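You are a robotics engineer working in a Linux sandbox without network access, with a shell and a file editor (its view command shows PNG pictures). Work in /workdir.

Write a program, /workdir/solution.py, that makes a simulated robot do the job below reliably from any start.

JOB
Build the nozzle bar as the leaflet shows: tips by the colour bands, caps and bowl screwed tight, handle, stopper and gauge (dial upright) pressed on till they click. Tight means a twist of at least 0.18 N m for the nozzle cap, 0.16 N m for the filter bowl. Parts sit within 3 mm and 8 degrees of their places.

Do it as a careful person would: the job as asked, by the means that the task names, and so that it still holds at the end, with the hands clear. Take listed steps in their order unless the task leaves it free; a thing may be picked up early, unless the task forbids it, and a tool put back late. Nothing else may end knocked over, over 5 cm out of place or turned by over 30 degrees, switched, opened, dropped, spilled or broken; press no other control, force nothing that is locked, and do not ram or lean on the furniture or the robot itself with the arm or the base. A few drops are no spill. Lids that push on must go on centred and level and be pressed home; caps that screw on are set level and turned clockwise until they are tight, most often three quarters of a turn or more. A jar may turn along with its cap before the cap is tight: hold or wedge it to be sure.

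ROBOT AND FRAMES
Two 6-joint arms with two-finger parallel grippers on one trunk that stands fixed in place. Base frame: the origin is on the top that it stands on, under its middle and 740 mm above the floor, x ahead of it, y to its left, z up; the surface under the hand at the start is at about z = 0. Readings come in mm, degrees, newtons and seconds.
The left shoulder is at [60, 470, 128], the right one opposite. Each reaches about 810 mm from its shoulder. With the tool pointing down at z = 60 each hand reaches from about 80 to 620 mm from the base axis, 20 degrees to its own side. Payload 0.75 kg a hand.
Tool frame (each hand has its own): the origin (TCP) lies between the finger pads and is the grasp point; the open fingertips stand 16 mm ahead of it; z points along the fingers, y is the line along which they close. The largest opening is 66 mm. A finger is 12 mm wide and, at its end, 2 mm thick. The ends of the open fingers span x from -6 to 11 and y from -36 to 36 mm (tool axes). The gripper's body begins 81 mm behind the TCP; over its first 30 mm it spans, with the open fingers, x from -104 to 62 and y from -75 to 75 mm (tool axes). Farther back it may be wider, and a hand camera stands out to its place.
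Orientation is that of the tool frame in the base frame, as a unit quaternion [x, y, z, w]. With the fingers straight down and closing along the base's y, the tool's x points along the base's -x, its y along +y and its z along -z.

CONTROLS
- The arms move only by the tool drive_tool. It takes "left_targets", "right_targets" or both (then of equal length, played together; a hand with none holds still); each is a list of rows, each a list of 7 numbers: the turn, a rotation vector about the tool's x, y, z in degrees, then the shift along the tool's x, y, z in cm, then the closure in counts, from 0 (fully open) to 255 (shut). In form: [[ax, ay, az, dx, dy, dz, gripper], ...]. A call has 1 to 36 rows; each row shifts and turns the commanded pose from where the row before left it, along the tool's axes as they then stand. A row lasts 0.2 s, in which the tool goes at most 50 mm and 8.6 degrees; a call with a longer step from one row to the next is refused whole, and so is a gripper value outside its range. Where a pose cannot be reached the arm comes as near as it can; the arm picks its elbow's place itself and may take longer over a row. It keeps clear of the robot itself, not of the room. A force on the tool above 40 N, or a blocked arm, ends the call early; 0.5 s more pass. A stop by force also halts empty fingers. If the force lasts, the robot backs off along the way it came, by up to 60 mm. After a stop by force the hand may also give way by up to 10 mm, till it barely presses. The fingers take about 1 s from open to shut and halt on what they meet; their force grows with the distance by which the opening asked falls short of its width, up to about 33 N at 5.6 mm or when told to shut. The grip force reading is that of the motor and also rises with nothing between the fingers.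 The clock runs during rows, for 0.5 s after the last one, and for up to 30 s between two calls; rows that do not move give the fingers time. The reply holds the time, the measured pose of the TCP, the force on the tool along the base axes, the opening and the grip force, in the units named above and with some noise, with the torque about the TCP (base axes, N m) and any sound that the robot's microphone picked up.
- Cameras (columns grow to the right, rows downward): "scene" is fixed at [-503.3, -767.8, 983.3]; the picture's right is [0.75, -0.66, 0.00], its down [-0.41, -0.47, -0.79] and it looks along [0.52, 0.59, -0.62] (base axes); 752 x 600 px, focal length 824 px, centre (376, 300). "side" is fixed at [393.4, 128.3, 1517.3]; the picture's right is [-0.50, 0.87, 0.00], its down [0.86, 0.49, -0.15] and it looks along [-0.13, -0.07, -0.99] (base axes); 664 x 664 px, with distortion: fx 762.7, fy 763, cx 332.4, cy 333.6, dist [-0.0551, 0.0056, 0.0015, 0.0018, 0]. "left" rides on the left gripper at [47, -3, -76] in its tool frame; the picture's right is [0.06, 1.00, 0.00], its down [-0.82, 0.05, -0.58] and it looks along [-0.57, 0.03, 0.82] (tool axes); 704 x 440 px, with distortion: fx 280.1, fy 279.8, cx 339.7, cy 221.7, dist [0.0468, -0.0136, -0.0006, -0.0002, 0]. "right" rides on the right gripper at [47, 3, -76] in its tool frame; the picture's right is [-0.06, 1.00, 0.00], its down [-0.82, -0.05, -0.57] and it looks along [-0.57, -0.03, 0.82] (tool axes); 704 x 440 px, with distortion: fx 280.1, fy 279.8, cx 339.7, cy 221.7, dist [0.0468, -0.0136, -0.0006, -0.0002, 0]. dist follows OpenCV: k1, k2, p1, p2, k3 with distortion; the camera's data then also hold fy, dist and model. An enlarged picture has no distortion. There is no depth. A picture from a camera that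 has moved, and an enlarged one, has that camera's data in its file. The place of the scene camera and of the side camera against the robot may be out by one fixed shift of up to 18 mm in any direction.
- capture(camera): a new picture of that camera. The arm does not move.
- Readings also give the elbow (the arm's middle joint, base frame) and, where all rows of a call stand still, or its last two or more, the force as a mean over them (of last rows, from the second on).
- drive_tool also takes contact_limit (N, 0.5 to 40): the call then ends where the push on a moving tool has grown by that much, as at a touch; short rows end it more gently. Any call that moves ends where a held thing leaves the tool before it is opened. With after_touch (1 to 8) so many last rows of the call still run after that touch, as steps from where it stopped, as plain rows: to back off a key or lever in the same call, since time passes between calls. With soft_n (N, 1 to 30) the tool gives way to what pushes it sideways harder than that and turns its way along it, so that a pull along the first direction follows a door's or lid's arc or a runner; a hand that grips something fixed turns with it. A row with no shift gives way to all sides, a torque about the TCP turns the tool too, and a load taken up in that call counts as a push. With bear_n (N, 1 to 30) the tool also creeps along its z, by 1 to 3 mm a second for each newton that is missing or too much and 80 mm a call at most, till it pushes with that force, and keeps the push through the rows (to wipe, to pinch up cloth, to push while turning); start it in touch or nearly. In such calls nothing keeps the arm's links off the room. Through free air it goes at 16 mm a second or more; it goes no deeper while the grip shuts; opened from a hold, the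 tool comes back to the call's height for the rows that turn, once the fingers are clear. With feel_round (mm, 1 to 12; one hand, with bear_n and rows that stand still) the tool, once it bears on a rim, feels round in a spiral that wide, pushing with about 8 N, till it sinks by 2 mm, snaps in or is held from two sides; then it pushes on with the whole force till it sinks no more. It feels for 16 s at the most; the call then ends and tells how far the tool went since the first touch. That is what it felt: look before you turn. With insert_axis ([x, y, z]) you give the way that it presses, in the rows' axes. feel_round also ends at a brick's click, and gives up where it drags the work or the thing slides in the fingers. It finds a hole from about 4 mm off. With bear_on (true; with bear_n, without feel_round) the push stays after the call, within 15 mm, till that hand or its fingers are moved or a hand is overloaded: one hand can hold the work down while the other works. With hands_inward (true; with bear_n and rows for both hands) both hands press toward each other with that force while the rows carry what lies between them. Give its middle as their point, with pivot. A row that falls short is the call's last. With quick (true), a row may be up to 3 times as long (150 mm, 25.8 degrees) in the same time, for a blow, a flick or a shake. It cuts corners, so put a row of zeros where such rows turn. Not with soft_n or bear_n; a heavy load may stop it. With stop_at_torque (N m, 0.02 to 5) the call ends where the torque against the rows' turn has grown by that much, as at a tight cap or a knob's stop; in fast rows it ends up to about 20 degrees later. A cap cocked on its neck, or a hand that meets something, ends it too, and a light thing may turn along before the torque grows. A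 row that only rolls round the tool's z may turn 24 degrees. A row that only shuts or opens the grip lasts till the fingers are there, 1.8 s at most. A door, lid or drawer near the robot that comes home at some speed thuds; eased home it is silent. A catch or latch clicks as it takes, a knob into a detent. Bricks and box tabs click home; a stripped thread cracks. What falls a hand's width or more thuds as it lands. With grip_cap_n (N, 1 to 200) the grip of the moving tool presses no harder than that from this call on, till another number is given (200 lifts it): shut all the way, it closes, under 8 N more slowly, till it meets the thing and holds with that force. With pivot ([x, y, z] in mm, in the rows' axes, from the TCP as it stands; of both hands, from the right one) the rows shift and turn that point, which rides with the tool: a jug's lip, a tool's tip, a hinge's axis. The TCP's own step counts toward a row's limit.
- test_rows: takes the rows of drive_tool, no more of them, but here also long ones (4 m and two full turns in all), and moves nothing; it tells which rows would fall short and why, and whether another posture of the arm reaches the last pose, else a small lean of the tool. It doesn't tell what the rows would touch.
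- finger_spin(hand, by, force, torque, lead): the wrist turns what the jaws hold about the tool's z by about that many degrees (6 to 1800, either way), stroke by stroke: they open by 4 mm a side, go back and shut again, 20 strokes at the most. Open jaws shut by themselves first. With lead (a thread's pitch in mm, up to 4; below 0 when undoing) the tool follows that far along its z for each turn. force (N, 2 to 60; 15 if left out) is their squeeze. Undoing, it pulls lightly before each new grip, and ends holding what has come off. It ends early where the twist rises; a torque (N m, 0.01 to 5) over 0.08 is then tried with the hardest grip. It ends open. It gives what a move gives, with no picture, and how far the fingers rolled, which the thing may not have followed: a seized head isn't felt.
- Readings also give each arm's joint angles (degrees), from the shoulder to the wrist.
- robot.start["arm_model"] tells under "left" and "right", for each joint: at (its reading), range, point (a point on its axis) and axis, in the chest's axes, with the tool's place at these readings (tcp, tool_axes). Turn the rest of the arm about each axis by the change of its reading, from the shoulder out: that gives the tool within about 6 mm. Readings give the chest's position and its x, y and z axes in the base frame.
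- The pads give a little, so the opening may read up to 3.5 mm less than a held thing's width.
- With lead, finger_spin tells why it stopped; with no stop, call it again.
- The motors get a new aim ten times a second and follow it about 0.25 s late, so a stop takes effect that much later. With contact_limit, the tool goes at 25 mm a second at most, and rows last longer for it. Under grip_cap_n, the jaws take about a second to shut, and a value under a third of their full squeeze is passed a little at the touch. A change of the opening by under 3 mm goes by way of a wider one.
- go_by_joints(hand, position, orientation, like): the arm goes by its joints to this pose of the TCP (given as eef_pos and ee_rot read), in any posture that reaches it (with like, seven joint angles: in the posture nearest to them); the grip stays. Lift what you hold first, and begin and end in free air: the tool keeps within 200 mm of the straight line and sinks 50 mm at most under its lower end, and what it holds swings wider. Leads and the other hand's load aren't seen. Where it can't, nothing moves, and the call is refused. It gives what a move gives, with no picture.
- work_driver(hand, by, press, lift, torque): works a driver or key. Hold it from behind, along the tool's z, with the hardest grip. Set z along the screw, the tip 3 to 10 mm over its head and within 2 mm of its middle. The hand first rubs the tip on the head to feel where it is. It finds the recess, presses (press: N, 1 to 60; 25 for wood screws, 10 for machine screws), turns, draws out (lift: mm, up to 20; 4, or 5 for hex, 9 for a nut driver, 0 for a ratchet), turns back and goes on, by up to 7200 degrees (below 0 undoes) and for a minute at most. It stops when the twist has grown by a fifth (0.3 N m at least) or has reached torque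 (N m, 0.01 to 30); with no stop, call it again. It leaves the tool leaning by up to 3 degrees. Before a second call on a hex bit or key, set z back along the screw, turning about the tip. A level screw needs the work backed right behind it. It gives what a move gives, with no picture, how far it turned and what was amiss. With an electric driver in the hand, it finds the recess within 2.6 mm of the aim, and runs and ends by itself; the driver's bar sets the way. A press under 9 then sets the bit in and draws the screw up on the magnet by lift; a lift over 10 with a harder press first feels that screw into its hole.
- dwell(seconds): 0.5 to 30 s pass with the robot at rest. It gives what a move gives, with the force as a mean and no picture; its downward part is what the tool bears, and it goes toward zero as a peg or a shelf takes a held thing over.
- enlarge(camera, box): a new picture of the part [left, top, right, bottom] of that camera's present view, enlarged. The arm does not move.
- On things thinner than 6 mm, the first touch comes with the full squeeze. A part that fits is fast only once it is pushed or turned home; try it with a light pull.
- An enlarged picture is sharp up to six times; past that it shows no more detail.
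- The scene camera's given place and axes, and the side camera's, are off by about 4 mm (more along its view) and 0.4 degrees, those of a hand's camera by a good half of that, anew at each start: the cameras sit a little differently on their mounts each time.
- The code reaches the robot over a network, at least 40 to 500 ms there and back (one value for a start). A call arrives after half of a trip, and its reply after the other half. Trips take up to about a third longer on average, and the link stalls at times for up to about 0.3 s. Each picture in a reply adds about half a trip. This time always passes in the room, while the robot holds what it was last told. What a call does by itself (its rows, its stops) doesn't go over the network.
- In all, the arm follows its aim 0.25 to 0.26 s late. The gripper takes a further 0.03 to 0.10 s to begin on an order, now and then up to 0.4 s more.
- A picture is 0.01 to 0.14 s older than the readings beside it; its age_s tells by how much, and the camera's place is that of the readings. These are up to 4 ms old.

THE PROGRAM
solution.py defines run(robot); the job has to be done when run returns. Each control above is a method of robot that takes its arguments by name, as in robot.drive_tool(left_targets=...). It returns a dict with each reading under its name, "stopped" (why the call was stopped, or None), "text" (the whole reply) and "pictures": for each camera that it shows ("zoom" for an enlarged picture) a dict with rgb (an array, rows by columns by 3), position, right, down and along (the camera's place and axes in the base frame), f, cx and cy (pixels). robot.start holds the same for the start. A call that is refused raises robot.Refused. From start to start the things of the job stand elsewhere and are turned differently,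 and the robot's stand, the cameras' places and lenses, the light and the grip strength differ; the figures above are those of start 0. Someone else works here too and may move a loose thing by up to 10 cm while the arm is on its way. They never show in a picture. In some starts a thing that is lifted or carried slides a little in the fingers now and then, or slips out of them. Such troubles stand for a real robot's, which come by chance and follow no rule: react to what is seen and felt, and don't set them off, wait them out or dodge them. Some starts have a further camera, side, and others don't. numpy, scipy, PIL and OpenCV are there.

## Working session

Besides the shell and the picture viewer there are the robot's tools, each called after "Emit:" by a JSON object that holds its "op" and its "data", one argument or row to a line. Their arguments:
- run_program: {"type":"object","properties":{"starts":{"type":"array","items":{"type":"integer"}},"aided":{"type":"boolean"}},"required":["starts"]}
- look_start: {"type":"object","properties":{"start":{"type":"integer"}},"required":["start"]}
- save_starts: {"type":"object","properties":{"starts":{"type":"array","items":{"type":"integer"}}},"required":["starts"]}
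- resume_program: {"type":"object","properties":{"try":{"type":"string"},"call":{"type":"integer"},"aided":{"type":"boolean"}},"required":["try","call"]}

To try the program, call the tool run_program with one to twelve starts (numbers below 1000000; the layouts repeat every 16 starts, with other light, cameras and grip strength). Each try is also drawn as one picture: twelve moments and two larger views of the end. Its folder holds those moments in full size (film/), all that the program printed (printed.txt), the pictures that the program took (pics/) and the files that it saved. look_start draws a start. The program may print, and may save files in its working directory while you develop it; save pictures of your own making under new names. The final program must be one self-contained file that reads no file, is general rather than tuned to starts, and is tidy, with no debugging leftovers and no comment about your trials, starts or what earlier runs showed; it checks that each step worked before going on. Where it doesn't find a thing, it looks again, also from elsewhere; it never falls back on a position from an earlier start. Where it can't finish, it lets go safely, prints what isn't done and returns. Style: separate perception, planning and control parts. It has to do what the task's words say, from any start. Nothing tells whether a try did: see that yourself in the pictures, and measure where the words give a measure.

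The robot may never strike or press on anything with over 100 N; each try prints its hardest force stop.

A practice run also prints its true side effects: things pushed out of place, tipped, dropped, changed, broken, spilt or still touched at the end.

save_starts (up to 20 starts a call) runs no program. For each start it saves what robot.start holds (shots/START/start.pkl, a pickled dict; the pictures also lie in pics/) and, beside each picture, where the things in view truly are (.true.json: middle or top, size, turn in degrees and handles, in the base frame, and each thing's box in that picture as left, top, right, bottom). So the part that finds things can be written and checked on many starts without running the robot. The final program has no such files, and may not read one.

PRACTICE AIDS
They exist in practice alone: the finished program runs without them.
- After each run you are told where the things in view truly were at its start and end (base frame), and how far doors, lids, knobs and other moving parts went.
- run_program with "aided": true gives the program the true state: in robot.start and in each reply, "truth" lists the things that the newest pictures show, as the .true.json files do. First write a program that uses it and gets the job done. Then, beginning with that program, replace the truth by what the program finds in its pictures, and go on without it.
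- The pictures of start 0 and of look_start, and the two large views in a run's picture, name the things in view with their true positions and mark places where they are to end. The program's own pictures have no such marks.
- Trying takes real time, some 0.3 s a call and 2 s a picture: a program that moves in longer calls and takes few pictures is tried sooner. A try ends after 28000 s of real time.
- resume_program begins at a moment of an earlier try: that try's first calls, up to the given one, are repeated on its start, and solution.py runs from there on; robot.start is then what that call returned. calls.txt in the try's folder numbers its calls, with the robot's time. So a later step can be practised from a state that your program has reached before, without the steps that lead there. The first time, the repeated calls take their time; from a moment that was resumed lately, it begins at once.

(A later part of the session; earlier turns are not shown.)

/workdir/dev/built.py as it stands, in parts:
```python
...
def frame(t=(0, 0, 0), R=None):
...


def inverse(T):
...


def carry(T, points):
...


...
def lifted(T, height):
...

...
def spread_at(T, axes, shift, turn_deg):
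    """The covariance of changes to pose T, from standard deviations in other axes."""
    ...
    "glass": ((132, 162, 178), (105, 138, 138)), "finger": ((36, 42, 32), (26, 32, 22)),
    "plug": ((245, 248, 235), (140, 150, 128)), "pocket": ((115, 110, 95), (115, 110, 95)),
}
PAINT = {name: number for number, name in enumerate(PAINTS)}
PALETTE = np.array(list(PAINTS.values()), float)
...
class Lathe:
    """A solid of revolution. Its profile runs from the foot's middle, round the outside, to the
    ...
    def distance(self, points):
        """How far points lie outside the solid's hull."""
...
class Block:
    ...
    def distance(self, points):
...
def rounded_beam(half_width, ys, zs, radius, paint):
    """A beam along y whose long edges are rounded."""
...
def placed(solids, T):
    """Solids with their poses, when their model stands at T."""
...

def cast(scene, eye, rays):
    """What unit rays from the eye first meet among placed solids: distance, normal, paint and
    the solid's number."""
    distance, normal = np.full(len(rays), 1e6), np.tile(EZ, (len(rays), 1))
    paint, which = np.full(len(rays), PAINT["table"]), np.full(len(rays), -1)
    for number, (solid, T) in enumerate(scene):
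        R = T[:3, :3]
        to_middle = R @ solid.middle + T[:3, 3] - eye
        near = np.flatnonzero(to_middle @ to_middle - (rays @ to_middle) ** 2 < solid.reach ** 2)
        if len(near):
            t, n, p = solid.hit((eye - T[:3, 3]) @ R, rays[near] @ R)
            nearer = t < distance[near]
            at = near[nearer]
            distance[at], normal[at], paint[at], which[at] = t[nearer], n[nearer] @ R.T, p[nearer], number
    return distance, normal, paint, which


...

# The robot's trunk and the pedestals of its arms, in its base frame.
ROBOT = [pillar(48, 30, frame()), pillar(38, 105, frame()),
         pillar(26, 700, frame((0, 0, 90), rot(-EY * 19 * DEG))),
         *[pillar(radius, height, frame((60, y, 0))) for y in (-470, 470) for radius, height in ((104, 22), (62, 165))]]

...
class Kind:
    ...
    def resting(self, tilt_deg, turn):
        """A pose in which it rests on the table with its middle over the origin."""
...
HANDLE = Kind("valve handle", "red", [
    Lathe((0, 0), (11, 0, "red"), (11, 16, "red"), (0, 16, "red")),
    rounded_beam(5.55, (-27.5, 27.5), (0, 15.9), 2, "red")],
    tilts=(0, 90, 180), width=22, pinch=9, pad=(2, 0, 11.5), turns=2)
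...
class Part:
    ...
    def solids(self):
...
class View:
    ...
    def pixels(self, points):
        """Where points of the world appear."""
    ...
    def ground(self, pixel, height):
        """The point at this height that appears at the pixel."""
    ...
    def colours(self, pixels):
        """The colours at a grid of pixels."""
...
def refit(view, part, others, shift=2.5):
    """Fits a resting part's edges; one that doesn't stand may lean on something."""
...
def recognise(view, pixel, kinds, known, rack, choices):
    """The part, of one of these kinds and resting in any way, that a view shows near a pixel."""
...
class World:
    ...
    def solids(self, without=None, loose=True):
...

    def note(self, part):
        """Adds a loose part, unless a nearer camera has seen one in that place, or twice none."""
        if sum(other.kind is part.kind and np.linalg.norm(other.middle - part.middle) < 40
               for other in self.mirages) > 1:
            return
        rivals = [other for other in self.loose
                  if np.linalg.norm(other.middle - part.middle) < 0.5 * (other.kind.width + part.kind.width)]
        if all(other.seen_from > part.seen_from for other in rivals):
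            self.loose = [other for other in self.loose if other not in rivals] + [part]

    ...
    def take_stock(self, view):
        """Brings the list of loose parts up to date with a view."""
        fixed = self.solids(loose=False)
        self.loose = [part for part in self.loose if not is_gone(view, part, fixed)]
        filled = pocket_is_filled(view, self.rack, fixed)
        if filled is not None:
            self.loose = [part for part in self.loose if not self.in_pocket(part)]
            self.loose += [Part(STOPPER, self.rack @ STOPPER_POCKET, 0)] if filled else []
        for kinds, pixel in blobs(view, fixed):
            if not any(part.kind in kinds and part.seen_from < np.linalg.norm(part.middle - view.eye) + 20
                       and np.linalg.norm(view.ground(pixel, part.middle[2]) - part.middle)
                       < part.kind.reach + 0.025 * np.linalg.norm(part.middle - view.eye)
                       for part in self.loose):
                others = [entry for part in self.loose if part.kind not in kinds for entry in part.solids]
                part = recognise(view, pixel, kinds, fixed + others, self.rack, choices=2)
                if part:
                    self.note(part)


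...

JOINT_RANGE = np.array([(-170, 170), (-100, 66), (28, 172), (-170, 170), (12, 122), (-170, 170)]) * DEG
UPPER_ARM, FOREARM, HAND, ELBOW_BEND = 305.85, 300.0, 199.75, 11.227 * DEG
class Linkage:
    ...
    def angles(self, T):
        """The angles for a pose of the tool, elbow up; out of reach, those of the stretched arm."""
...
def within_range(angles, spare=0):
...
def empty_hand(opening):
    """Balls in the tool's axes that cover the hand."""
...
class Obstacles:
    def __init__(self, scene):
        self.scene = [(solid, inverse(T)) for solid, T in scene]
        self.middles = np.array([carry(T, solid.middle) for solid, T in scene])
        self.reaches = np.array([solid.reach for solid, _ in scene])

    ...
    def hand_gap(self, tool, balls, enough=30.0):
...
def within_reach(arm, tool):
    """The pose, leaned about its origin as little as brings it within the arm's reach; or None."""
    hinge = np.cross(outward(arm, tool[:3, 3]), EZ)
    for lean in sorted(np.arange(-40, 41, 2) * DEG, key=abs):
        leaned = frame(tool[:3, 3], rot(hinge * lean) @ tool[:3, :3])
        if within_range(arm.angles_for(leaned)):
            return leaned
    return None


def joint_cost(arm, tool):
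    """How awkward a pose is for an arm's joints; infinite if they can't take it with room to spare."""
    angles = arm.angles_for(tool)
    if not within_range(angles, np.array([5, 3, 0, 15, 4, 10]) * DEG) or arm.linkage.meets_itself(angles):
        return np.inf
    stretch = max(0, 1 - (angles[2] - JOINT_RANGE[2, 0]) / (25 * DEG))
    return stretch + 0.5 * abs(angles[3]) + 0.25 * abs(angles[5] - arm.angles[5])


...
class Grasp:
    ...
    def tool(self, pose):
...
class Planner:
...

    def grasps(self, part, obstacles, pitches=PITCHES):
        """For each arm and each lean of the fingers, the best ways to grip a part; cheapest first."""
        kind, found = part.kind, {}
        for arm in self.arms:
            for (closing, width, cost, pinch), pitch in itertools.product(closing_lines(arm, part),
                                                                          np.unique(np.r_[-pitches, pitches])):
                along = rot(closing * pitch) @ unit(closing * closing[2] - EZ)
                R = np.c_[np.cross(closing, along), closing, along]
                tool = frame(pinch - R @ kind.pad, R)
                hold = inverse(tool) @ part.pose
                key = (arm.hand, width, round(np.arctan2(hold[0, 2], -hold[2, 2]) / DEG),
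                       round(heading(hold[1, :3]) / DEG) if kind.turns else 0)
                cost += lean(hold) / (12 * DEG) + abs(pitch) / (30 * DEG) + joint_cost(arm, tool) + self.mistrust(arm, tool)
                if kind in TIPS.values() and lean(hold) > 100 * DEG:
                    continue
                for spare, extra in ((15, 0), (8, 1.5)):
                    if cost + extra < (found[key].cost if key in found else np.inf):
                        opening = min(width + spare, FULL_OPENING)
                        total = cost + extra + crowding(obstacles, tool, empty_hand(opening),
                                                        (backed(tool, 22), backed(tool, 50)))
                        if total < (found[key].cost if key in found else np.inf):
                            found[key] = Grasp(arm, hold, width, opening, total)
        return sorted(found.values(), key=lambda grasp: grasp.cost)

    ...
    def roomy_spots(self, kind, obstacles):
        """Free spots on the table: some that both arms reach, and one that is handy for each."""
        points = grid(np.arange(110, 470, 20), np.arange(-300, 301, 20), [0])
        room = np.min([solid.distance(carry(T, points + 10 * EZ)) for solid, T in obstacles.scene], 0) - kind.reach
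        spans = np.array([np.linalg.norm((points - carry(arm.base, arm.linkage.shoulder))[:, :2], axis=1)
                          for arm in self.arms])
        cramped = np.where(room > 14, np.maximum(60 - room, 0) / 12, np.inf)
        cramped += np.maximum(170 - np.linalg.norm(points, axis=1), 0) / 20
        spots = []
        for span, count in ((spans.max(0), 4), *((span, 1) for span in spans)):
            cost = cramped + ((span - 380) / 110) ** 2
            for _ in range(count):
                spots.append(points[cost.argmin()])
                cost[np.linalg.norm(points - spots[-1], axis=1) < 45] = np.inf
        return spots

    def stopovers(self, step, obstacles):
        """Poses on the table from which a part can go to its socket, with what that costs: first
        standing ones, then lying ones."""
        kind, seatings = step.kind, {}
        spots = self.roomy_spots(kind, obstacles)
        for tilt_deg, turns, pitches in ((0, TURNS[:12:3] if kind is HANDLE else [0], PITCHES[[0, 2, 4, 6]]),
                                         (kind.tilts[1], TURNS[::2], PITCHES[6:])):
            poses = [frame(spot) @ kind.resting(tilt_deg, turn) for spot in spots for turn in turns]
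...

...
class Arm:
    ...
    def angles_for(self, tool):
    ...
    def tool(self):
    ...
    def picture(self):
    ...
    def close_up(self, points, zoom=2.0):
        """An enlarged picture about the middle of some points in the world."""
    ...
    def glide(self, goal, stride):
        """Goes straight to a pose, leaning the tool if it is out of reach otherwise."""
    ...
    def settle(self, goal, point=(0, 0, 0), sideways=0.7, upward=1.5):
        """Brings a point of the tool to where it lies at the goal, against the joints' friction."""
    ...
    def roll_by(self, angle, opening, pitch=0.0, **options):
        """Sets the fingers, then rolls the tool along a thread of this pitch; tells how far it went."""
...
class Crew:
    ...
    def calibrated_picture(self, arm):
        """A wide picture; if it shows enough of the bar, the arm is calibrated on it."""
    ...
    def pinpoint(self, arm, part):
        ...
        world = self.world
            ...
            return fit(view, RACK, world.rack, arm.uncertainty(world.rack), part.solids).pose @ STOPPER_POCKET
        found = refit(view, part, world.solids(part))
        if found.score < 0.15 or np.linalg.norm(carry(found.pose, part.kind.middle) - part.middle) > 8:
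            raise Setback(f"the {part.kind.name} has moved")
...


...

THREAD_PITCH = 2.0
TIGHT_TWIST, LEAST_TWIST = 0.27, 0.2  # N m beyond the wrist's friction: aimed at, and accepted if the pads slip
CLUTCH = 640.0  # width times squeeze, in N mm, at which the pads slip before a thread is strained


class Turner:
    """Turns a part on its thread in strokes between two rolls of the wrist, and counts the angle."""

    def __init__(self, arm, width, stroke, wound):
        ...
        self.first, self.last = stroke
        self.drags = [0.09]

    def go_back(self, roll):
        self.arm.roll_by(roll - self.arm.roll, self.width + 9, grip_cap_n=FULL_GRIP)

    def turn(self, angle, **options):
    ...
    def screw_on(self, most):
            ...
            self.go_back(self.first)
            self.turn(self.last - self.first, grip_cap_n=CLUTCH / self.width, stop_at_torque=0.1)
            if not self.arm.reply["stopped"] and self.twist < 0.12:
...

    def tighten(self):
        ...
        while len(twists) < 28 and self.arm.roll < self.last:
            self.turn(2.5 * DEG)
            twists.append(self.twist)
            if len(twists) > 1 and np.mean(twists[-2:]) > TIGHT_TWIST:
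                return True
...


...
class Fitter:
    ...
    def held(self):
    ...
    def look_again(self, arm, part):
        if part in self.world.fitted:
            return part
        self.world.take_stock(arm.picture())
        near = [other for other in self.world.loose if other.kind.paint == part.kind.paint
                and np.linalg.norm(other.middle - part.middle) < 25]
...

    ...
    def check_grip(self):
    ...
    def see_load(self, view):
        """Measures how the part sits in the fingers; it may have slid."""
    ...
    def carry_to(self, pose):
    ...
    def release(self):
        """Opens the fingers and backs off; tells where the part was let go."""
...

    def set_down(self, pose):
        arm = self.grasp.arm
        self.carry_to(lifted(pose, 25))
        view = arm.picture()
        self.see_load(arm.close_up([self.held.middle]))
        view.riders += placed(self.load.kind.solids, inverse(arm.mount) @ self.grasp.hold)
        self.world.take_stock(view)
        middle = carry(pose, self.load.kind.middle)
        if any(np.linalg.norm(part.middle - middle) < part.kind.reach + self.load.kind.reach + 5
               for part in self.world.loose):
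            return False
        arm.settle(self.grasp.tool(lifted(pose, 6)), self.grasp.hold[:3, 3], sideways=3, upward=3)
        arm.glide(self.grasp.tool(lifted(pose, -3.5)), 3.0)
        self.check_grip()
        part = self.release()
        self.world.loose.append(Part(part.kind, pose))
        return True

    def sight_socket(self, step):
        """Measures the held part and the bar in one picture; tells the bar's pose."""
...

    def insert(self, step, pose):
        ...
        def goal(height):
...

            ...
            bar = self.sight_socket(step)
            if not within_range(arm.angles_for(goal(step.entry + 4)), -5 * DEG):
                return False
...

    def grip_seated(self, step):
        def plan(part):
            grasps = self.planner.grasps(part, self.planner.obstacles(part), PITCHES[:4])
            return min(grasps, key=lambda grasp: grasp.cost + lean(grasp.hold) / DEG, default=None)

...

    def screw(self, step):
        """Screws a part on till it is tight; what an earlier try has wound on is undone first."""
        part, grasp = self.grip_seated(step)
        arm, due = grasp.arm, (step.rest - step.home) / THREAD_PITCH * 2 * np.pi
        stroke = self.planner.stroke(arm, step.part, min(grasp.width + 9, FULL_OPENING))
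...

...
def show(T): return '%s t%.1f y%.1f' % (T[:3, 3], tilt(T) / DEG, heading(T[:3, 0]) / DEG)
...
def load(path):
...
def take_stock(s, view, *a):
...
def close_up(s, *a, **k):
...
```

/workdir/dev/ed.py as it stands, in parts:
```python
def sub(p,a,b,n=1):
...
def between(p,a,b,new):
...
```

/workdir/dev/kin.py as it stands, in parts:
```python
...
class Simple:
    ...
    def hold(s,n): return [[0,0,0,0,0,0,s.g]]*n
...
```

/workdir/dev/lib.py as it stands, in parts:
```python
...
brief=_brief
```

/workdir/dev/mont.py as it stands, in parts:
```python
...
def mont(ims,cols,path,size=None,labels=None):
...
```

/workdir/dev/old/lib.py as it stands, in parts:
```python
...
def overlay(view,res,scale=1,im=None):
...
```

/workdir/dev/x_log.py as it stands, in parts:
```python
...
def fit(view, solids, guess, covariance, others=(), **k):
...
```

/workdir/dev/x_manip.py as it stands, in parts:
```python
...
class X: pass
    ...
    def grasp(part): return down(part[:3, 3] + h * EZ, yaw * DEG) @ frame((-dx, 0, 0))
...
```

```bash
cd /workdir && cat dev/x_log.py dev/x_only.py dev/lg.py dev/sheet.py dev/ed.py dev/lib.py dev/build.py
```

```text
import pickle, sys, time, json, io, os, inspect as _inspect
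np.set_printoptions(precision=1, suppress=True, linewidth=190)
DEV = type('D', (), dict(spy=None, base=0, n=0, depth=0, job=None, images=True))
def log(*a): print('[%d %.0f]' % (DEV.base + DEV.spy.calls, DEV.spy.clock) + ' ' * DEV.depth, *a) if DEV.spy else print(*a)
def show(T): return '%s t%.1f y%.1f' % (T[:3, 3], tilt(T) / DEG, heading(T[:3, 0]) / DEG)
def overlay(view, res, scale=1, im=None):
    if im is None:
        im = np.clip(view.rgb, 0, 255).astype(np.uint8); im = cv2.resize(im, None, fx=scale, fy=scale, interpolation=cv2.INTER_CUBIC)
    line = res.outline
    if line:
        px = view.pixels(carry(res.pose, line.points)); s = line.support(line.gaps(res.pose), 1.3)
        for p, w in zip(px, s): cv2.circle(im, tuple((((p + .5) * scale - .5) * 16).astype(int)), 12, (255, 0, 255) if w < .3 else (0, 255, 255), -1, cv2.LINE_AA, 4)
    return im
def _shared():
    d = {'K' + k.name: k for k in KINDS}
    for n, s in (('RACK', RACK), ('ROBOT', ROBOT), ('LEAF', LEAFLET), ('BR', BRACKETS), *[('S' + k.name, k.solids) for k in KINDS]):
        d.update({n + str(i): x for i, x in enumerate(s)})
    return d
class _P(pickle.Pickler):
    def persistent_id(s, o):
        if isinstance(o, (Kind, Lathe, Block)): return s.ids.get(id(o))
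        if type(o).__name__ == 'Spy' or type(o).__name__ == 'FakeRobot': return 'robot'
        if isinstance(o, np.ndarray) and o.ndim == 3 and o.size > 200000:
            k = 1 if o.dtype == np.uint8 else 1.2
            return ('im', k, cv2.imencode('.png', np.clip(o / k + (k > 1) * .5, 0, 255).astype(np.uint8))[1].tobytes())
        if isinstance(o, type) and o.__name__ in globals() and globals()[o.__name__] is o and o.__module__ == __name__: return 'class:' + o.__name__
class _U(pickle.Unpickler):
    def persistent_load(s, p):
        if isinstance(p, tuple):
            im = cv2.imdecode(np.frombuffer(p[2], np.uint8), -1); return im if p[1] == 1 else im.astype(np.float32) * np.float32(p[1])
        if p == 'robot': return DEV.spy
        if p.startswith('class:'): return globals()[p[6:]]
        return _shared()[p]
def dump(o, path):
    with open(path, 'wb') as f: p = _P(f); p.ids = {id(v): k for k, v in _shared().items()}; p.dump(o)
def load(path):
    with open(path, 'rb') as f: return _U(f).load()
def _tag(): return '%04d' % (DEV.base + DEV.spy.calls)
def _brief(x):
    if isinstance(x, Part): return '%s@%s' % (x.kind.name, show(x.pose))
    if isinstance(x, Step): return x.name
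    if isinstance(x, Arm): return x.hand
    if isinstance(x, Grasp): return 'G(%s lean%.0f w%.0f o%.0f c%.1f)' % (x.arm.hand, lean(x.hold) / DEG, x.width, x.opening, x.cost)
    if isinstance(x, Placing): return 'P(%s %s c%.1f)' % (x.in_socket, show(x.pose), x.cost)
    if isinstance(x, np.ndarray) and x.shape == (4, 4): return show(x)
    if isinstance(x, (tuple, list)) and len(x) < 5: return '(' + ', '.join(map(_brief, x)) + ')'
    if isinstance(x, (float, np.floating)): return '%.2f' % x
    if isinstance(x, (np.ndarray, int, str, bool, np.bool_)) or x is None: return str(x)
    return type(x).__name__
def traced(cls, *names, after=None):
    for name in names:
        if not hasattr(cls, name): continue
        def wrap_(f=getattr(cls, name), name=name):
            def g(s, *a, **k):
                if not after: log(name, *map(_brief, a))
                DEV.depth += 1; c = time.process_time()
                try: r = f(s, *a, **k)
                finally: DEV.depth -= 1
                c = time.process_time() - c
                if after: log(name, *after(s, a, r), '(%.1fs)' % c if c > 1 else '')
                elif r is not None: log(' =>', name, _brief(r))
                return r
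            return g
        setattr(cls, name, wrap_())
_fit = fit
def fit(view, solids, guess, covariance, others=(), **k):
    r = _fit(view, solids, guess, covariance, others, **k)
    names = [f.f_code.co_name for f in _frames()]
    names = [n for n in names if n not in ('<genexpr>', '<listcomp>', 'g', 'refit', 'fit_bar', '<lambda>')]
    if DEV.spy and names[0] != 'recognise':
        DEV.n += 1; name = '%s_%03d_%s' % (_tag(), DEV.n % 1000, names[0])
        log('fit', name[5:], 'score %.2f n %d' % (r.score, r.count), 'chg', change(guess, r.pose) / np.r_[1, 1, 1, DEG, DEG, DEG])
        im = overlay(view, r); cv2.putText(im, '%s %.2f' % (name, r.score), (4, 16), 0, .5, (255, 0, 0), 1, cv2.LINE_AA)
        cv2.imwrite('o%s.jpg' % name, im[:, :, ::-1], [1, 85])
        dump((view, solids, guess, covariance, list(others), k), 'f%s.pkl' % name)
    return r
def _frames():
    f = sys._getframe(2)
    while f: yield f; f = f.f_back
def draw_parts(view, parts):
    im = np.clip(view.rgb, 0, 255).astype(np.uint8)
    for p in parts:
        if view.holds(view.pixels(p.middle)) and view.local(p.middle)[2] > 20:
            px = view.pixels(carry(p.pose, p.kind.corners)); cv2.polylines(im, [(cv2.convexHull(px.astype(np.float32)) * 16).astype(np.int32)], True, (255, 0, 255), 1, cv2.LINE_AA, 4)
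            cv2.putText(im, '%s %.0f' % (p.kind.name.replace('nozzle ', '').replace('filter ', '')[:8], tilt(p.pose) / DEG), tuple(int(v) for v in px.max(0)), 0, .35, (0, 0, 0), 1, cv2.LINE_AA)
    return im
_take = World.take_stock
def take_stock(s, view, *a):
    if not DEV.spy: return _take(s, view, *a)
    DEV.n += 1; name = '%s_%03d_stock' % (_tag(), DEV.n % 1000); dump((s, view), 'f%s.pkl' % name); old = list(s.loose); c = time.process_time()
    _take(s, view, *a)
    new = [p for p in s.loose if p not in old]; lost = [p for p in old if p not in s.loose and not any(np.linalg.norm(p.middle - q.middle) < 12 and q.kind is p.kind for q in new)]
    fresh = [q for q in new if not any(np.linalg.norm(p.middle - q.middle) < 12 and q.kind is p.kind for p in old)]
    log('stock', name[5:8], '%.1fs' % (time.process_time() - c), len(s.loose), 'new', [_brief(p) for p in fresh], 'lost', [_brief(p) for p in lost])
    im = draw_parts(view, s.loose); cv2.putText(im, name, (4, 16), 0, .5, (255, 0, 0), 1, cv2.LINE_AA); cv2.imwrite('o%s.jpg' % name, im[:, :, ::-1], [1, 85])
World.take_stock = take_stock
_examine = Crew.examine
_close_up = Arm.close_up
def close_up(s, *a, **k):
    DEV.view = _close_up(s, *a, **k); return DEV.view
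Arm.close_up = close_up
def examine(s, arm, part, *a):
    r = _examine(s, arm, part, *a)
    DEV.n += 1; name = '%s_%03d_examine' % (_tag(), DEV.n % 1000); dump((s.world, DEV.view, part, r), 'f%s.pkl' % name)
    im = draw_parts(DEV.view, [r] if r else []); cv2.putText(im, name, (4, 16), 0, .5, (255, 0, 0), 1, cv2.LINE_AA); cv2.imwrite('o%s.jpg' % name, im[:, :, ::-1], [1, 85])
    log('examine', name[5:8], _brief(r), 'moved', r and r.middle - part.middle, r and r.dial_read or '')
    return r
Crew.examine = examine
def _state(s, a, r): return 'F', s.read('contact_force'), 'z %.1f open %.1f' % (s.tool[2, 3], s.opening), s.sounds, s.reply.get('stopped') or '', '' if r is None else _brief(r)
traced(Crew, 'survey', 'first_sight', 'look_at', 'move')
traced(Fitter, 'approach', 'close_in', 'pick', 'set_down', 'insert', 'press', 'inspect', 'screw', 'press_home', 'release', 'put_away', 'unscrew', 'lower')
traced(Planner, 'choose_grasp', 'choose_placing', after=lambda s, a, r: [_brief(r)])
traced(Arm, 'grip', 'shift', 'feel_in', 'spin', after=_state)
traced(Arm, 'settle', after=lambda s, a, r: ['miss', s.miss(a[0], a[1] if len(a) > 1 else (0, 0, 0)), 'F', s.read('contact_force')])
traced(Arm, 'calibrate', after=lambda s, a, r: [s.hand, 'base', show(s.base), 'off', s.offsets / DEG])
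traced(Arm, 'find_mount', after=lambda s, a, r: [s.hand, s.mount[:3, 3]])
traced(Job, 'recover')
_advance = Job.advance
def advance(s, step):
    dump(s, 'ck%s.pkl' % _tag()); log('==== ADVANCE', step.name, 'try', step.tries)
    if DEV.stop and DEV.stop(s, step): raise SystemExit
    _advance(s, step)
DEV.stop = None
Job.advance = advance
_run = run
def run(robot):
    DEV.spy = robot
    try:
        if robot.start.get('time_s', 0) > 0.5:
            path = open('/workdir/dev/resume.txt').read().strip(); DEV.base = int(path[-8:-4]); job = load(path)
            for arm in job.crew.arms: arm.note(robot.start)
            job.work()
            print('undone', [s.name for s in job.steps if not s.done])
        else: _run(robot)
    except SystemExit: pass
    lines = [l.strip() for l in open('log.txt') if not l.startswith(('[', ' '))]
    return ' | '.join(lines)[-900:]
traced(Fitter, 'revisit')
traced(Turner, 'undo')
def _turned(s, a, r): return 'wound %.0f' % (s.wound / DEG), 'twist %.2f' % s.arm.twist, 'F', s.arm.read('contact_force'), s.arm.tool[:3, 3], 'open %.1f' % s.arm.opening, s.arm.sounds, (s.arm.reply['stopped'] or '')[:40]
_turn = Turner.turn
def turn(s, angle, **k):
    _turn(s, angle, **k)
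    if abs(angle) > 5 * DEG: log('turn %.0f' % (angle / DEG), *_turned(s, 0, 0))
    else: DEV.tw.append(round(float(s.arm.twist), 2))
Turner.turn = turn; DEV.tw = []
def _tw(s, a, r):
    tw, DEV.tw = DEV.tw, []; return r, 'drag %.2f' % np.median(s.drags), tw, *_turned(s, a, r)
traced(Turner, 'tighten', after=_tw)

_steps = job_steps
def job_steps(bands):
    s = _steps(bands); return [[s[0][2]], [s[1][2]], [s[2][2]], s[3], s[4]]
_follow = Arm.follow
def follow(s, path, stride=35., **k):
    r = _follow(s, path, stride, **k)
    log('   follow %.0f miss' % stride, s.miss(s.pose(path[-1]), (0, 0, 0)), 'q', (path[-1] - s.angles) / DEG * 10, 'F', s.read('contact_force'), r or '')
    return r
Arm.follow = follow
import sys,glob,re
# lg.py run from to [-a]
run=glob.glob(f'/workdir/runs/{sys.argv[1]}*')[0]; a,b=int(sys.argv[2]),int(sys.argv[3]); n=0; last=''
for l in open(run+'/log.txt'):
    m=re.match(r'\[(\d+) ',l)
    if m: n=int(m.group(1))
    if not a<=n<=b: continue
    l=re.sub(r' +',' ',l.strip()).replace('[ ','[').replace(' ]',']').replace('nozzle ','').replace('filter ','').replace('pressure ','').replace('valve ','')
    if '-a' not in sys.argv and (re.search(r'\] (approach|=> approach|pick|close_in|release$|inspect|insert|=> look_at|calibrate|=> insert True)',l) or 'new [] lost []' in l or 'calibrated_picture' in l or ('see_load' in l and 'see_load' in last) or re.search(r'move \w+ \[290',l)): last=''; continue
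    last=l; print(l[:190])
import sys,glob,cv2,os
sys.path.insert(0,'/workdir/dev')
from mont import mont
# sheet.py run cols pattern-or-numbers...
run=glob.glob(f'/workdir/runs/{sys.argv[1]}*')[0]; cols=int(sys.argv[2]); fs=[]
for p in sys.argv[3:]:
    fs+=sorted(glob.glob(f'{run}/o*_{int(p):03d}_*.jpg' if p.isdigit() else f'{run}/o*{p}*.jpg'))
w=min(704,2000//cols)
mont([cv2.imread(f)[:,:,::-1] for f in fs],cols,'/workdir/pics/s.png',(w,int(w*440/704)))
print(len(fs))
def sub(p,a,b,n=1):
    import glob
    p=glob.glob('/workdir/src/'+p+'*')[0]; s=open(p).read(); assert a in s,(p,a); open(p,'w').write(s.replace(a,b,n))
def between(p,a,b,new):
    import glob
    p=glob.glob('/workdir/src/'+p+'*')[0]; s=open(p).read(); i=s.index(a); j=s.index(b,i+1) if b else len(s); open(p,'w').write(s[:i]+new+s[j:])
import sys,pickle,json,time,glob,os; sys.path.insert(0,'/workdir/dev')
import build
from mont import mont
for _f in sorted(glob.glob('/workdir/src/*.py')): exec(compile(open(_f).read(),_f,'exec'))
_log=open('/workdir/dev/x_log.py').read()
exec(compile(_log[:_log.index('def _tag')],'/workdir/dev/x_log.py','exec'))
exec(_log[_log.index('def _brief'):_log.index('def traced')]); exec(_log[_log.index('def draw_parts'):_log.index('_take =')])
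np.set_printoptions(precision=2,suppress=True,linewidth=170)
def start(i): return pickle.load(open(f'/workdir/shots/{i}/start.pkl','rb'))
class FakeRobot:
    def __init__(s,i): s.start=start(i)
NAMES={'strainer':STRAINER,'blue nozzle tip':TIPS['blue'],'yellow nozzle tip':TIPS['yellow'],'filter screen':SCREEN,'nozzle cap':CAP,'filter bowl':BOWL,'valve handle':HANDLE,'pressure gauge':GAUGE,'drain stopper':STOPPER}
def true_things(i): return json.load(open(f'/workdir/shots/{i%16}/pics/000_scene.true.json'))['things']
BARS=[(370,95),(420,45),(420,-55),(420,45),(420,45),(370,-5),(420,-5),(370,95),(370,-5),(370,95),(420,95),(420,-55),(420,45),(320,45),(270,-5),(370,-5)]
def true_bar(i): return frame((*BARS[i%16],0))
brief=_brief
import glob,sys
def source():
    return ''.join(open(f).read() for f in sorted(glob.glob('/workdir/src/*.py')))
SHIM='''import sys
sys.path.insert(0, "/workdir/dev")
import built, spy


def run(robot):
    spy.run(built, robot)
'''
if __name__=='__main__':
    s=source()
    for extra in sys.argv[1:]: s+='\n\n'+open(extra).read()
    compile(s,'solution.py','exec')
    if sys.argv[1:]: open('/workdir/dev/built.py','w').write(s); s=SHIM
    open('/workdir/solution.py','w').write(s)
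```

```bash
cd /workdir && ls runs | tail -8 && for r in runs/022*; do echo $r; grep -E "tighten|turn [0-9]" $r/log.txt | sed 's/  */ /g' | cut -c1-330; done
```

```text
019_start5
020_start5
021_start0
021_start1
021_start3
021_start5
022_start1
022_start20
runs/022_start1
[426 576] turn 150 wound 149 twist 0.07 F [-4.9 3.9 0.5] [421.9 10.5 95.7] open 31.1 
[428 584] turn 150 wound 298 twist 0.02 F [-2.6 3.5 0.4] [422. 10.4 87.5] open 30.4 
[430 591] turn 150 wound 447 twist 0.04 F [ 2.7 -4.2 -0.3] [422.5 8.6 85.8] open 30.4 
[432 598] turn 150 wound 597 twist 0.09 F [ 3.5 -5.8 2.6] [422.3 9.1 85.3] open 30.1 
[434 605] turn 150 wound 746 twist 0.08 F [-0.4 -1.9 0.4] [422.2 9.4 85.1] open 30.1 
[436 613] turn 150 wound 895 twist 0.07 F [ 1.1 -2.2 3.2] [422.3 9.5 90.5] open 30.1 
[438 620] turn 150 wound 1044 twist 0.04 F [-1.8 0.6 -0.1] [422. 9.8 86.8] open 30.4 
[440 625] turn 150 wound 1095 twist -0.17 F [-1.9 4.7 0.2] [422.5 10.2 82.1] open 30.1 stopped in row 4 (left hand): the torque
[445 632] tighten True drag 0.07 [0.25, 0.28, 0.35, 0.38] wound 1103 twist 0.38 F [-4.4 4.6 -0.1] [422.3 10.8 81.7] open 30.4 
[513 728] turn 150 wound 149 twist 0.11 F [-2.5 -0.8 1.5] [420. 290.2 111.6] open 49.3 
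[515 736] turn 150 wound 298 twist 0.07 F [-0.4 -0.3 0.6] [419.9 290.5 108.6] open 49.0 
[517 742] turn 150 wound 448 twist 0.06 F [ 0.5 -0.3 0.7] [420.1 290.2 108.2] open 49.0 
[519 749] turn 150 wound 597 twist 0.06 F [-1.4 -1.2 1.1] [420.1 290. 107.5] open 49.0 
[521 755] turn 150 wound 746 twist 0.08 F [-0.7 -1. 1.2] [420.3 290. 106.9] open 48.6 
[523 761] turn 150 wound 895 twist 0.10 F [-1.5 -1. 0.5] [420.2 290.6 106.1] open 48.3 
[525 768] turn 150 wound 1044 twist 0.05 F [-1.5 -0.1 -0.6] [420.1 290.4 105.4] open 47.9 
[527 773] turn 150 wound 1072 twist -0.32 F [-0.1 -0.3 0.9] [419.3 289.7 105.2] open 47.9 stopped in row 4 (left hand): the torque
[533 781] tighten True drag 0.08 [0.28, 0.31, 0.31, 0.36, 0.36] wound 1083 twist 0.36 F [-1.1 -0.3 0.2] [420. 290.5 105.2] open 47.2 
runs/022_start20
[193 303] turn 150 wound 149 twist 0.06 F [-5.6 5. 1.3] [433.6 33.5 108.4] open 31.4 
[195 310] turn 150 wound 298 twist 0.11 F [-4. 2.9 0.5] [433.8 34.3 100. ] open 30.4 
[197 318] turn 150 wound 447 twist 0.07 F [-5.5 5.9 -1.7] [433.7 34.7 98. ] open 30.4 
[199 325] turn 150 wound 596 twist 0.04 F [ 2.3 -2.9 4.1] [433.8 34.2 100.6] open 30.4 
[201 333] turn 150 wound 746 twist 0.07 F [ 1.7 -2.8 1.2] [433.7 34.1 95.1] open 30.4 
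[203 340] turn 150 wound 895 twist 0.10 F [-6.1 5.5 -0.1] [433.5 34.1 99.6] open 30.4 
[205 347] turn 150 wound 1044 twist 0.10 F [-3.8 2.7 0.3] [433.7 34.5 97.8] open 30.4 
[207 352] turn 150 wound 1091 twist -0.15 F [-2.7 4.3 -0.2] [434.3 34.7 93.7] open 30.4 stopped in row 4 (left hand): the torque
[219 367] tighten True drag 0.08 [0.18, 0.23, 0.26, 0.31, 0.23, 0.25, 0.16, 0.17, 0.27, 0.31, 0.42] wound 1117 twist 0.42 F [ 2.6 -3.7 0.5] [436.2 35.8 90.3] open 30.0 
[291 465] turn 150 wound 149 twist 0.06 F [-1.1 -1.9 -0.2] [429.1 314.9 111. ] open 49.2 
[293 473] turn 150 wound 298 twist 0.08 F [-1.5 -1.3 -0.5] [429.5 314.4 110.3] open 49.2 
[295 480] turn 150 wound 447 twist 0.11 F [-0.7 -1.8 1.2] [428.9 315.1 108.7] open 48.8 
[297 487] turn 150 wound 596 twist 0.08 F [-0.5 -1.4 0.4] [429.1 314.5 108.2] open 48.8 
[299 493] turn 150 wound 745 twist 0.09 F [-1. -0.4 -0.2] [429.1 314.9 107.9] open 48.8 
[301 499] turn 150 wound 895 twist 0.11 F [-1.9 -0.6 4.5] [429. 315.7 107. ] open 48.2 
[303 507] turn 150 wound 1044 twist 0.07 F [-0.4 -0.8 1.6] [429.3 314.8 106.4] open 47.9 
[305 512] turn 150 wound 1071 twist -0.24 F [-0.8 0.7 -0.4] [429.4 316. 105.7] open 47.9 stopped in row 4 (left hand): the torque
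[313 521] tighten True drag 0.09 [0.27, 0.31, 0.3, 0.35, 0.34, 0.31, 0.89] wound 1086 twist 0.89 F [ 0.3 -0.8 1.3] [429.2 315.7 105.7] open 47.5 
```

```bash
cd /workdir && ls runs/022*1/ | grep -v -E "^(o|f)[0-9]" | head -40; cat dev/spy.py; tail -30 runs/022*1/printed.txt | cut -c1-400
```

```text
calls.txt
ck0025.pkl
ck0049.pkl
ck0067.pkl
ck0086.pkl
ck0105.pkl
ck0124.pkl
ck0146.pkl
ck0167.pkl
ck0189.pkl
ck0213.pkl
ck0234.pkl
ck0253.pkl
ck0278.pkl
ck0300.pkl
ck0320.pkl
ck0343.pkl
ck0366.pkl
ck0389.pkl
ck0412.pkl
ck0448.pkl
ck0472.pkl
ck0504.pkl
film
film.png
log.txt
pics
printed.txt
solution.py
import time,sys,os,collections,traceback
class Spy:
    def __init__(s,robot): s.__dict__.update(robot=robot,start=robot.start,Refused=robot.Refused,calls=0,spent=collections.defaultdict(lambda:[0,0.,0.]),clock=robot.start.get('time_s',0))
    def __getattr__(s,name):
        if name.startswith('__'): raise AttributeError(name)
        def call(**kw):
            t=time.time(); s.calls+=1; r=getattr(s.robot,name)(**kw); e=s.spent[name]; e[0]+=1; e[1]+=time.time()-t
            if 'time_s' in r: e[2]+=r['time_s']-s.clock; s.clock=r['time_s']
            return r
        return call
def run(mod,robot):
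    out=sys.stdout; sys.stdout=open('log.txt','w',buffering=1); s=Spy(robot); t=time.time(); c=time.process_time(); tail=''
    try: tail=mod.run(s) or ''
    except Exception: tail=traceback.format_exc(limit=-3); traceback.print_exc(file=sys.stdout)
    sys.stdout=out
    print(time.strftime('%H:%M:%S',time.gmtime(t)),'real %.0f cpu %.0f'%(time.time()-t,time.process_time()-c),{k:'%d %.0fs sim %.0f'%tuple(v) for k,v in s.spent.items()},tail)
03:20:07 real 833 cpu 74 {'drive_tool': '391 623s sim 788', 'enlarge': '102 95s sim 0', 'capture': '44 42s sim 0'} The nozzle bar is built.
```

```bash
cd /workdir && ls runs/017_start5 | grep -E "_(55[0-9]|56[0-9])_" ; python3 dev/sheet.py 017_start5 2 553 561; cat dev/t_stock.py; cat dev/t_plan2.py; cat dev/t_plan.py
```

```text
f0795_550_calibrated_picture.pkl
f0795_551_stock.pkl
f0799_552_stock.pkl
f0800_553_examine.pkl
f0803_554_calibrated_picture.pkl
f0803_555_stock.pkl
f0805_556_stock.pkl
f0806_557_examine.pkl
f0809_558_calibrated_picture.pkl
f0809_559_stock.pkl
f0811_560_stock.pkl
f0812_561_examine.pkl
f0815_562_calibrated_picture.pkl
f0815_563_stock.pkl
f0817_564_calibrated_picture.pkl
f0817_565_stock.pkl
f0819_566_calibrated_picture.pkl
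f0819_567_stock.pkl
f0821_568_calibrated_picture.pkl
f0821_569_stock.pkl
o0795_550_calibrated_picture.jpg
o0795_551_stock.jpg
o0799_552_stock.jpg
o0800_553_examine.jpg
o0803_554_calibrated_picture.jpg
o0803_555_stock.jpg
o0805_556_stock.jpg
o0806_557_examine.jpg
o0809_558_calibrated_picture.jpg
o0809_559_stock.jpg
o0811_560_stock.jpg
o0812_561_examine.jpg
o0815_562_calibrated_picture.jpg
o0815_563_stock.jpg
o0817_564_calibrated_picture.jpg
o0817_565_stock.jpg
o0819_566_calibrated_picture.jpg
o0819_567_stock.jpg
o0821_568_calibrated_picture.jpg
o0821_569_stock.jpg
2
from t_det import *
for d in sorted(glob.glob('../runs/01[56]_*')):
    i,w,views=prep(d); w.mirages=[]; t0=time.time(); P=[]
    for v in views:
        w.take_stock(v); f=pocket_is_filled(v,w.rack,w.solids(loose=False)); P.append('-' if f is None else 'FT'[f])
    out=[];seen=[]
    for p in w.loose:
        m,t=match(i,w,p); seen.append(t)
        if p.kind is TIPS['red'] and np.hypot(*(m[:2]-np.add(BARS[i%16],(-125,70))))<10: continue
        if not t or abs(t['tilt']-tilt(p.pose)/DEG)>8 or np.linalg.norm(m-t['centre'])>5: out.append('%s %s %s t%.0f d%.0f'%('ERR' if t else 'extra',p.kind.name,m.round(),tilt(p.pose)/DEG,p.seen_from))
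    print(i,'%.0fs'%(time.time()-t0),''.join(P),out,'MISSING',[(t['name'],t['centre']) for t in true_things(i) if t not in seen],flush=True)
from lib import *
for i in map(int,sys.argv[1:]):
    w,arms=load(f'world{i}.pkl'); pl=Planner(w,arms); steps=list(itertools.chain(*job_steps(w.bands)))
    for p in w.loose:
        if tilt(p.pose)>.3 and p.kind is not SCREEN:
            step=[s for s in steps if s.kind is p.kind][0]
            gs=pl.grasps(p,pl.obstacles(p)); print(i,brief(p),len(gs),[brief(g) for g in gs[:8]])
            t=time.time(); g=pl.choose_grasp(p,step); print('   ',brief(g),g and brief(pl.choose_placing(g,step,True)),time.time()-t)
from lib import *
TB=pickle.load(open('truebar.pkl','rb'))
for i in map(int,sys.argv[1:]):
    r=FakeRobot(i); arms=[Arm(r,h) for h in ('left','right')]
    bar=TB[i]['bar'] if i!=6 else frame((420,-5,0)); w=World(bar,['blue','yellow','yellow','blue']); w.rack=bar@frame((-124,7,0)); w.leaflet=TB[i]['leaf']
    for t in true_things(i):
        k=NAMES[t['name']]; c=t['centre']; P=frame((c[0],c[1],t['foot_top_z'][0]))@k.resting(t['tilt'] and k.tilts[1],(t['yaw']+90)*DEG); w.loose.append(Part(k,P,dial_read=True))
    pl=Planner(w,arms); job=Job.__new__(Job); job.world=w; job.stages=job_steps(w.bands); job.steps=list(itertools.chain(*job.stages)); job.crew=type('c',(),dict(arms=arms))
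    out=[]; t0=time.time()
    for a in arms: a.angles=a.angles_for(parking(a))
    for step in job.steps:
        if step.kind is STOPPER: continue
        part=job.part_for(step); s=step.name.split()[-2 if step.name[-1].isdigit() else -1][:5]+':'
        for k in range(4):
            g=pl.choose_grasp(part,step)
            if not g: s+='NOGRASP'; break
            a=g.arm; hov=within_reach(a,backed(g.tool(part.pose),50)); a.opening=g.opening
            if hov is None or pl.route(a,hov) is None: s+='NOROUTE1'
            w.forget(part); a.angles=a.angles_for(within_reach(a,lifted(g.tool(part.pose),40))); a.opening=g.width
            p=pl.choose_placing(g,step,True)
            if not p: s+='NOPLACE'; break
            hov=within_reach(a,g.tool(lifted(p.pose,step.entry+18-step.rest if p.in_socket else 25)))
            if hov is None or pl.route(a,hov,Part(part.kind,g.hold)) is None: s+='NOROUTE2'
            s+='%s%.0f(%.0f+%.0f)%s'%(a.hand[0],lean(g.hold)/DEG,g.cost,p.cost,'' if p.in_socket else '>%d,%d t%d '%(*p.pose[:2,3],tilt(p.pose)/DEG))
            a.angles=a.angles_for(parking(a)); part=Part(part.kind,p.pose,dial_read=True)
            if p.in_socket:
                w.fitted.append(part); step.part=part
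                if not is_turned_right(part,bar): s+='WRONG '; continue
                if step.finish=='screw':
                    gs=pl.grasps(part,pl.obstacles(part),PITCHES[:4]); s+=' spin%.0f'%min([lean(g.hold)/DEG for g in gs],default=-1)
                break
            w.loose.append(part)
        out.append(s)
    print(i,'%.0fs'%(time.time()-t0),' '.join(out),flush=True)
```

View /workdir/pics/s.png

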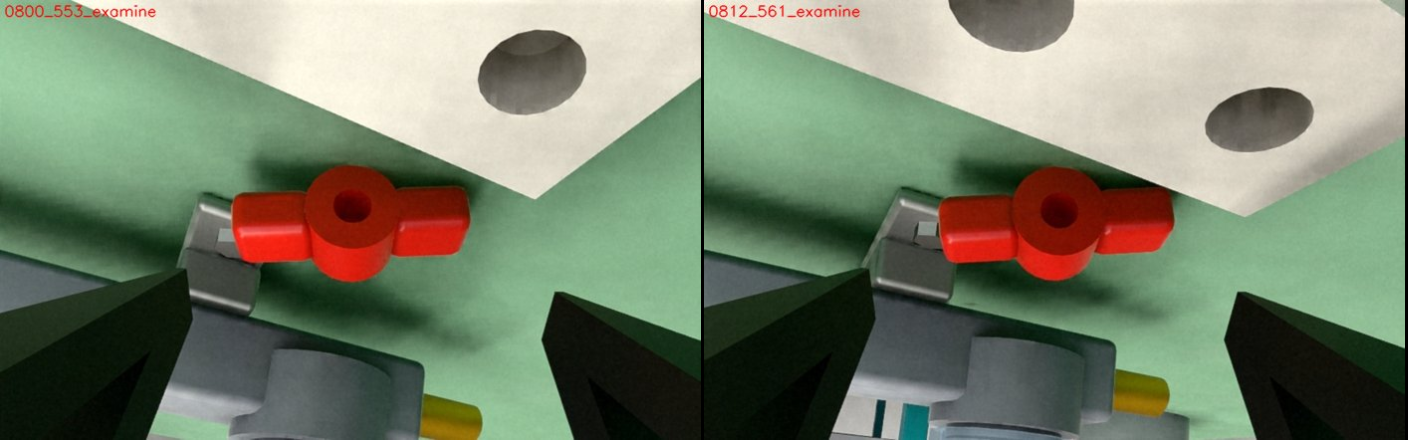

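```bash
cd /workdir/dev && cat > /tmp/e1.py <<'EOF'
from ed import *
# 1. soft elbow limit
sub('60','(28, 172)','(21, 172)')
sub('65','''    stretch = max(0, 1 - (angles[2] - JOINT_RANGE[2, 0]) / (25 * DEG))
    return stretch + 0.5''','''    stretch = max(0, 53 * DEG - angles[2]) / (17 * DEG)
    return stretch ** 2 + 0.5''')
sub('65','''        if within_range(arm.angles_for(leaned)):''','''        if within_range(arm.angles_for(leaned), np.array([0, 0, 3, 0, 0, 0]) * DEG):''')
sub('80','''arm.angles_for(goal(step.entry + 4)), -5 * DEG)''','''arm.angles_for(goal(step.entry + 4)), -4 * DEG)''')
# 2/3. turner
between('78','THREAD_PITCH','class Turner','''THREAD_PITCH = 2.0
TIGHT_TWIST, LEAST_TWIST = 0.28, 0.2  # N m beyond the wrist's friction: aimed at, and accepted if the pads slip
# Width times squeeze, in N mm, at which the pads slip before a thread is strained.
RUNNING_CLUTCH, TIGHTENING_CLUTCH = 640.0, 950.0


''')
sub('78','''        self.drags = [0.09]

    def go_back(self, roll):
        self.arm.roll_by(roll - self.arm.roll, self.width + 9, grip_cap_n=FULL_GRIP)
''','''        self.drags, self.start = [0.09], (arm.tool, arm.roll, wound)

    def go_back(self, roll):
        """Rolls the open fingers back, and brings them to the height to which the part has sunk."""
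        arm, (tool, first_roll, first_wound) = self.arm, self.start
        arm.roll_by(roll - arm.roll, self.width + 9, grip_cap_n=FULL_GRIP)
        sunk = np.clip(THREAD_PITCH * (self.wound - first_wound) / (2 * np.pi), -6, 6)
        arm.settle(lifted(tool, -sunk) @ frame(R=rot(EZ * (arm.roll - first_roll))), sideways=2.5, upward=3.5)
''')
sub('78','grip_cap_n=CLUTCH / self.width','grip_cap_n=RUNNING_CLUTCH / self.width')
sub('78','''            self.turn(2.5 * DEG)
            twists.append(self.twist)
            if len(twists) > 1 and np.mean(twists[-2:]) > TIGHT_TWIST:''','''            self.turn(2.5 * DEG, grip_cap_n=TIGHTENING_CLUTCH / self.width)
            twists.append(self.twist)
            if len(twists) > 2 and np.mean(twists[-3:]) > TIGHT_TWIST:''')
sub('80','''    def grip_seated(self, step):
        def plan(part):
            grasps = self.planner.grasps(part, self.planner.obstacles(part), PITCHES[:4])
''','''    def grip_seated(self, step, deeper=0):
        def plan(part):
            grasps = self.planner.grasps(part, self.planner.obstacles(part), PITCHES[:4], deeper)
''')
sub('80','''        part, grasp = self.grip_seated(step)
        arm, due''','''        part, grasp = self.grip_seated(step, deeper=4.5)
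        arm, due''')
sub('65','def grasps(self, part, obstacles, pitches=PITCHES):','def grasps(self, part, obstacles, pitches=PITCHES, deeper=0):')
sub('65','tool = frame(pinch - R @ kind.pad, R)','tool = frame(pinch - R @ kind.pad + deeper * along, R)')
# 4. set down
between('80','    def set_down(','    def sight_socket','''    def set_down(self, pose):
        """Looks whether a spot on the table is free, and if so puts the held part there."""
        arm, kind = self.grasp.arm, self.load.kind
        self.carry_to(lifted(pose, 66))
        view = arm.picture()
        self.see_load(arm.close_up([self.held.middle]))
        view.riders += placed(kind.solids, inverse(arm.mount) @ self.grasp.hold)
        self.world.take_stock(view)
        if not self.planner.has_room(self.grasp, kind, pose):
            return False
        arm.settle(self.grasp.tool(lifted(pose, 6)), self.grasp.hold[:3, 3], sideways=3, upward=3)
        arm.glide(self.grasp.tool(lifted(pose, -3.5)), 3.0)
        self.check_grip()
        self.release()
        self.world.loose.append(Part(kind, pose))
        return True

''')
sub('65','''    def stopovers(self''','''    def has_room(self, grasp, kind, pose):
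        """Whether a held part and the opened hand keep clear of all else at a pose on the table."""
        obstacles = self.obstacles()
        return (distance_to(obstacles.solids, carry(pose, kind.corners)).min() > 5
                and obstacles.hand_gap(lifted(grasp.tool(pose), 5), empty_hand(min(grasp.width + 8, FULL_OPENING))) > 0)

    def stopovers(self''')
sub('65','''        self.scene = [(solid, inverse(T)) for solid, T in scene]
''','''        self.solids, self.scene = scene, [(solid, inverse(T)) for solid, T in scene]
''')
sub('65','''room = np.min([solid.distance(carry(T, points + 10 * EZ)) for solid, T in obstacles.scene], 0) - kind.reach''','''room = distance_to(obstacles.solids, points + 10 * EZ) - kind.reach''')
sub('20','''def cast(scene''','''def distance_to(scene, points):
    """How far points lie from the nearest of some placed solids."""
    return np.min([solid.distance(carry(inverse(T), points)) for solid, T in scene], 0)


def cast(scene''')
# 5. pinpoint, phantoms
sub('75','''        found = refit(view, part, world.solids(part))
        if found.score < 0.15 or np.linalg.norm(carry(found.pose, part.kind.middle) - part.middle) > 8:''','''        doubt = 4 if part in world.fitted else 2.7
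        found = refit(view, part, world.solids(part), doubt)
        if found.score < 0.15 or np.linalg.norm(carry(found.pose, part.kind.middle) - part.middle) > 3 * doubt:''')
sub('80','''        if part in self.world.fitted:
            return part
        self.world.take_stock(arm.picture())
''','''        view = self.crew.calibrated_picture(arm)
        if part in self.world.fitted:
            return part
        self.world.take_stock(view)
''')
sub('57','''    def note(self, part):
        """Adds a loose part, unless a nearer camera has seen one in that place, or twice none."""
        if sum(other.kind is part.kind and np.linalg.norm(other.middle - part.middle) < 40
               for other in self.mirages) > 1:
            return
''','''    def is_plausible(self, part):
        """Whether a loose part can be where it seems: within reach, not inside a fixed thing, and
        not where a close look has twice shown none."""
        fixed = [entry for entry in self.solids(loose=False) if entry[0] not in RACK]
        points = np.vstack([carry(part.pose, part.kind.corners), part.middle])
        return (min(np.linalg.norm(part.middle - carry(self.base, foot)) for foot in ARM_FEET) < 760
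                and distance_to(fixed, points).min() > -7
                and sum(other.kind is part.kind and np.linalg.norm(other.middle - part.middle) < 40
                        for other in self.mirages) < 2)

    def note(self, part):
        """Adds a loose part, unless a nearer camera has seen one in that place."""
''')
sub('57','''                if part:
                    self.note(part)''','''                if part and self.is_plausible(part):
                    self.note(part)''')
sub('30','''# The robot's trunk and the pedestals of its arms, in its base frame.
''','''# The robot's trunk and the pedestals of its arms, in its base frame.
ARM_FEET = ((60, 470, 0), (60, -470, 0))
''')
sub('30','frame((60, y, 0))) for y in (-470, 470) for','frame(foot)) for foot in ARM_FEET for')
# 6. handle
sub('30','''    Lathe((0, 0), (11, 0, "red"), (11, 16, "red"), (0, 16, "red")),
    rounded_beam(5.55, (-27.5, 27.5), (0, 15.9), 2, "red")],''','''    Lathe((0, 13), (4.3, 13, "bore"), (4.3, 0, "bore"), (11, 0, "red"), (11, 16, "red"), (0, 16, "red")),
    *[rounded_beam(5.55, ys, (2, 15.9), 2, "red") for ys in ((-27.5, -8), (8, 27.5))]],''')
sub('20','''"pocket": ((115, 110, 95), (115, 110, 95)),
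''','''"pocket": ((115, 110, 95), (115, 110, 95)),
    "bore": ((85, 12, 4), (85, 12, 4)),
''')
EOF
PYTHONPATH=. python3 /tmp/e1.py && cat > t_handle.py <<'EOF'
from lib import *
ims=[]
for f in ('f0800_553_examine','f0812_561_examine','f0806_557_examine'):
    w,view,part,r=load(f'../runs/017_start5/{f}.pkl')
    print(f,brief(part),brief(r))
    w.loose=[p for p in w.loose if p.kind is not HANDLE]
    px=view.pixels(part.middle)
    found=recognise(view,px,[HANDLE,TIPS['red']],w.solids(),w.rack,4); print('  rec',brief(found))
    best=None
    for turn in np.arange(12)*np.pi/12:
        g=frame((*view.ground(px,12)[:2],4))@HANDLE.resting(180,turn)
        for k in range(2):
            r=fit(view,HANDLE.solids,g,spread_at(g,frame(carry(g,HANDLE.middle)),(4,4,3),(8,8,10)),w.solids(),slack=.25); g=r.pose
        if not best or r.score>best.score: best=r
    print('  ',best.score,best.count,show(best.pose),carry(best.pose,HANDLE.middle))
    ims.append(overlay(view,best))
    print(view.colours(view.pixels(carry(best.pose,[(0,0,0),(2,0,0),(-2,0,0),(8,0,0)]))[None]))
mont(ims,2,'../pics/s.png',(1000,625))
EOF
python3 t_handle.py
```

```text
f0800_553_examine valve handle@[291.76 223.14  11.23] t90.3 y-61.3 None
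  rec None
   0.2056002740581235 208 [295.65 228.49  20.09] t162.2 y-161.0 [297.62 227.04  12.47]
[[[222.    31.2   14.7 ]
  [155.29  18.9    2.1 ]
  [224.84  30.94  13.64]
  [142.21  25.14   3.08]]]
f0812_561_examine valve handle@[292.65 223.3   10.91] t90.0 y-56.5 None
  rec None
   0.16681195953776512 231 [294.56 227.4   20.41] t164.3 y-158.6 [296.47 226.39  12.71]
[[[153.63  16.73   4.74]
  [129.62  17.97   2.87]
  [218.59  29.14  15.38]
  [130.16  19.91   2.74]]]
f0806_557_examine valve handle@[299.01 227.87   1.14] t0.3 y29.7 valve handle@[305.97 230.4   10.35] t90.0 y-67.9
  rec valve handle@[299.75 228.29   0.88] t0.1 y30.8
   0.264403644593463 203 [300.08 228.08  19.36] t164.5 y-149.4 [298.1  227.28  11.65]
[[[238.43  45.13  31.11]
  [244.21  53.16  38.41]
  [236.08  41.36  25.63]
  [249.6   69.    55.8 ]]]
```

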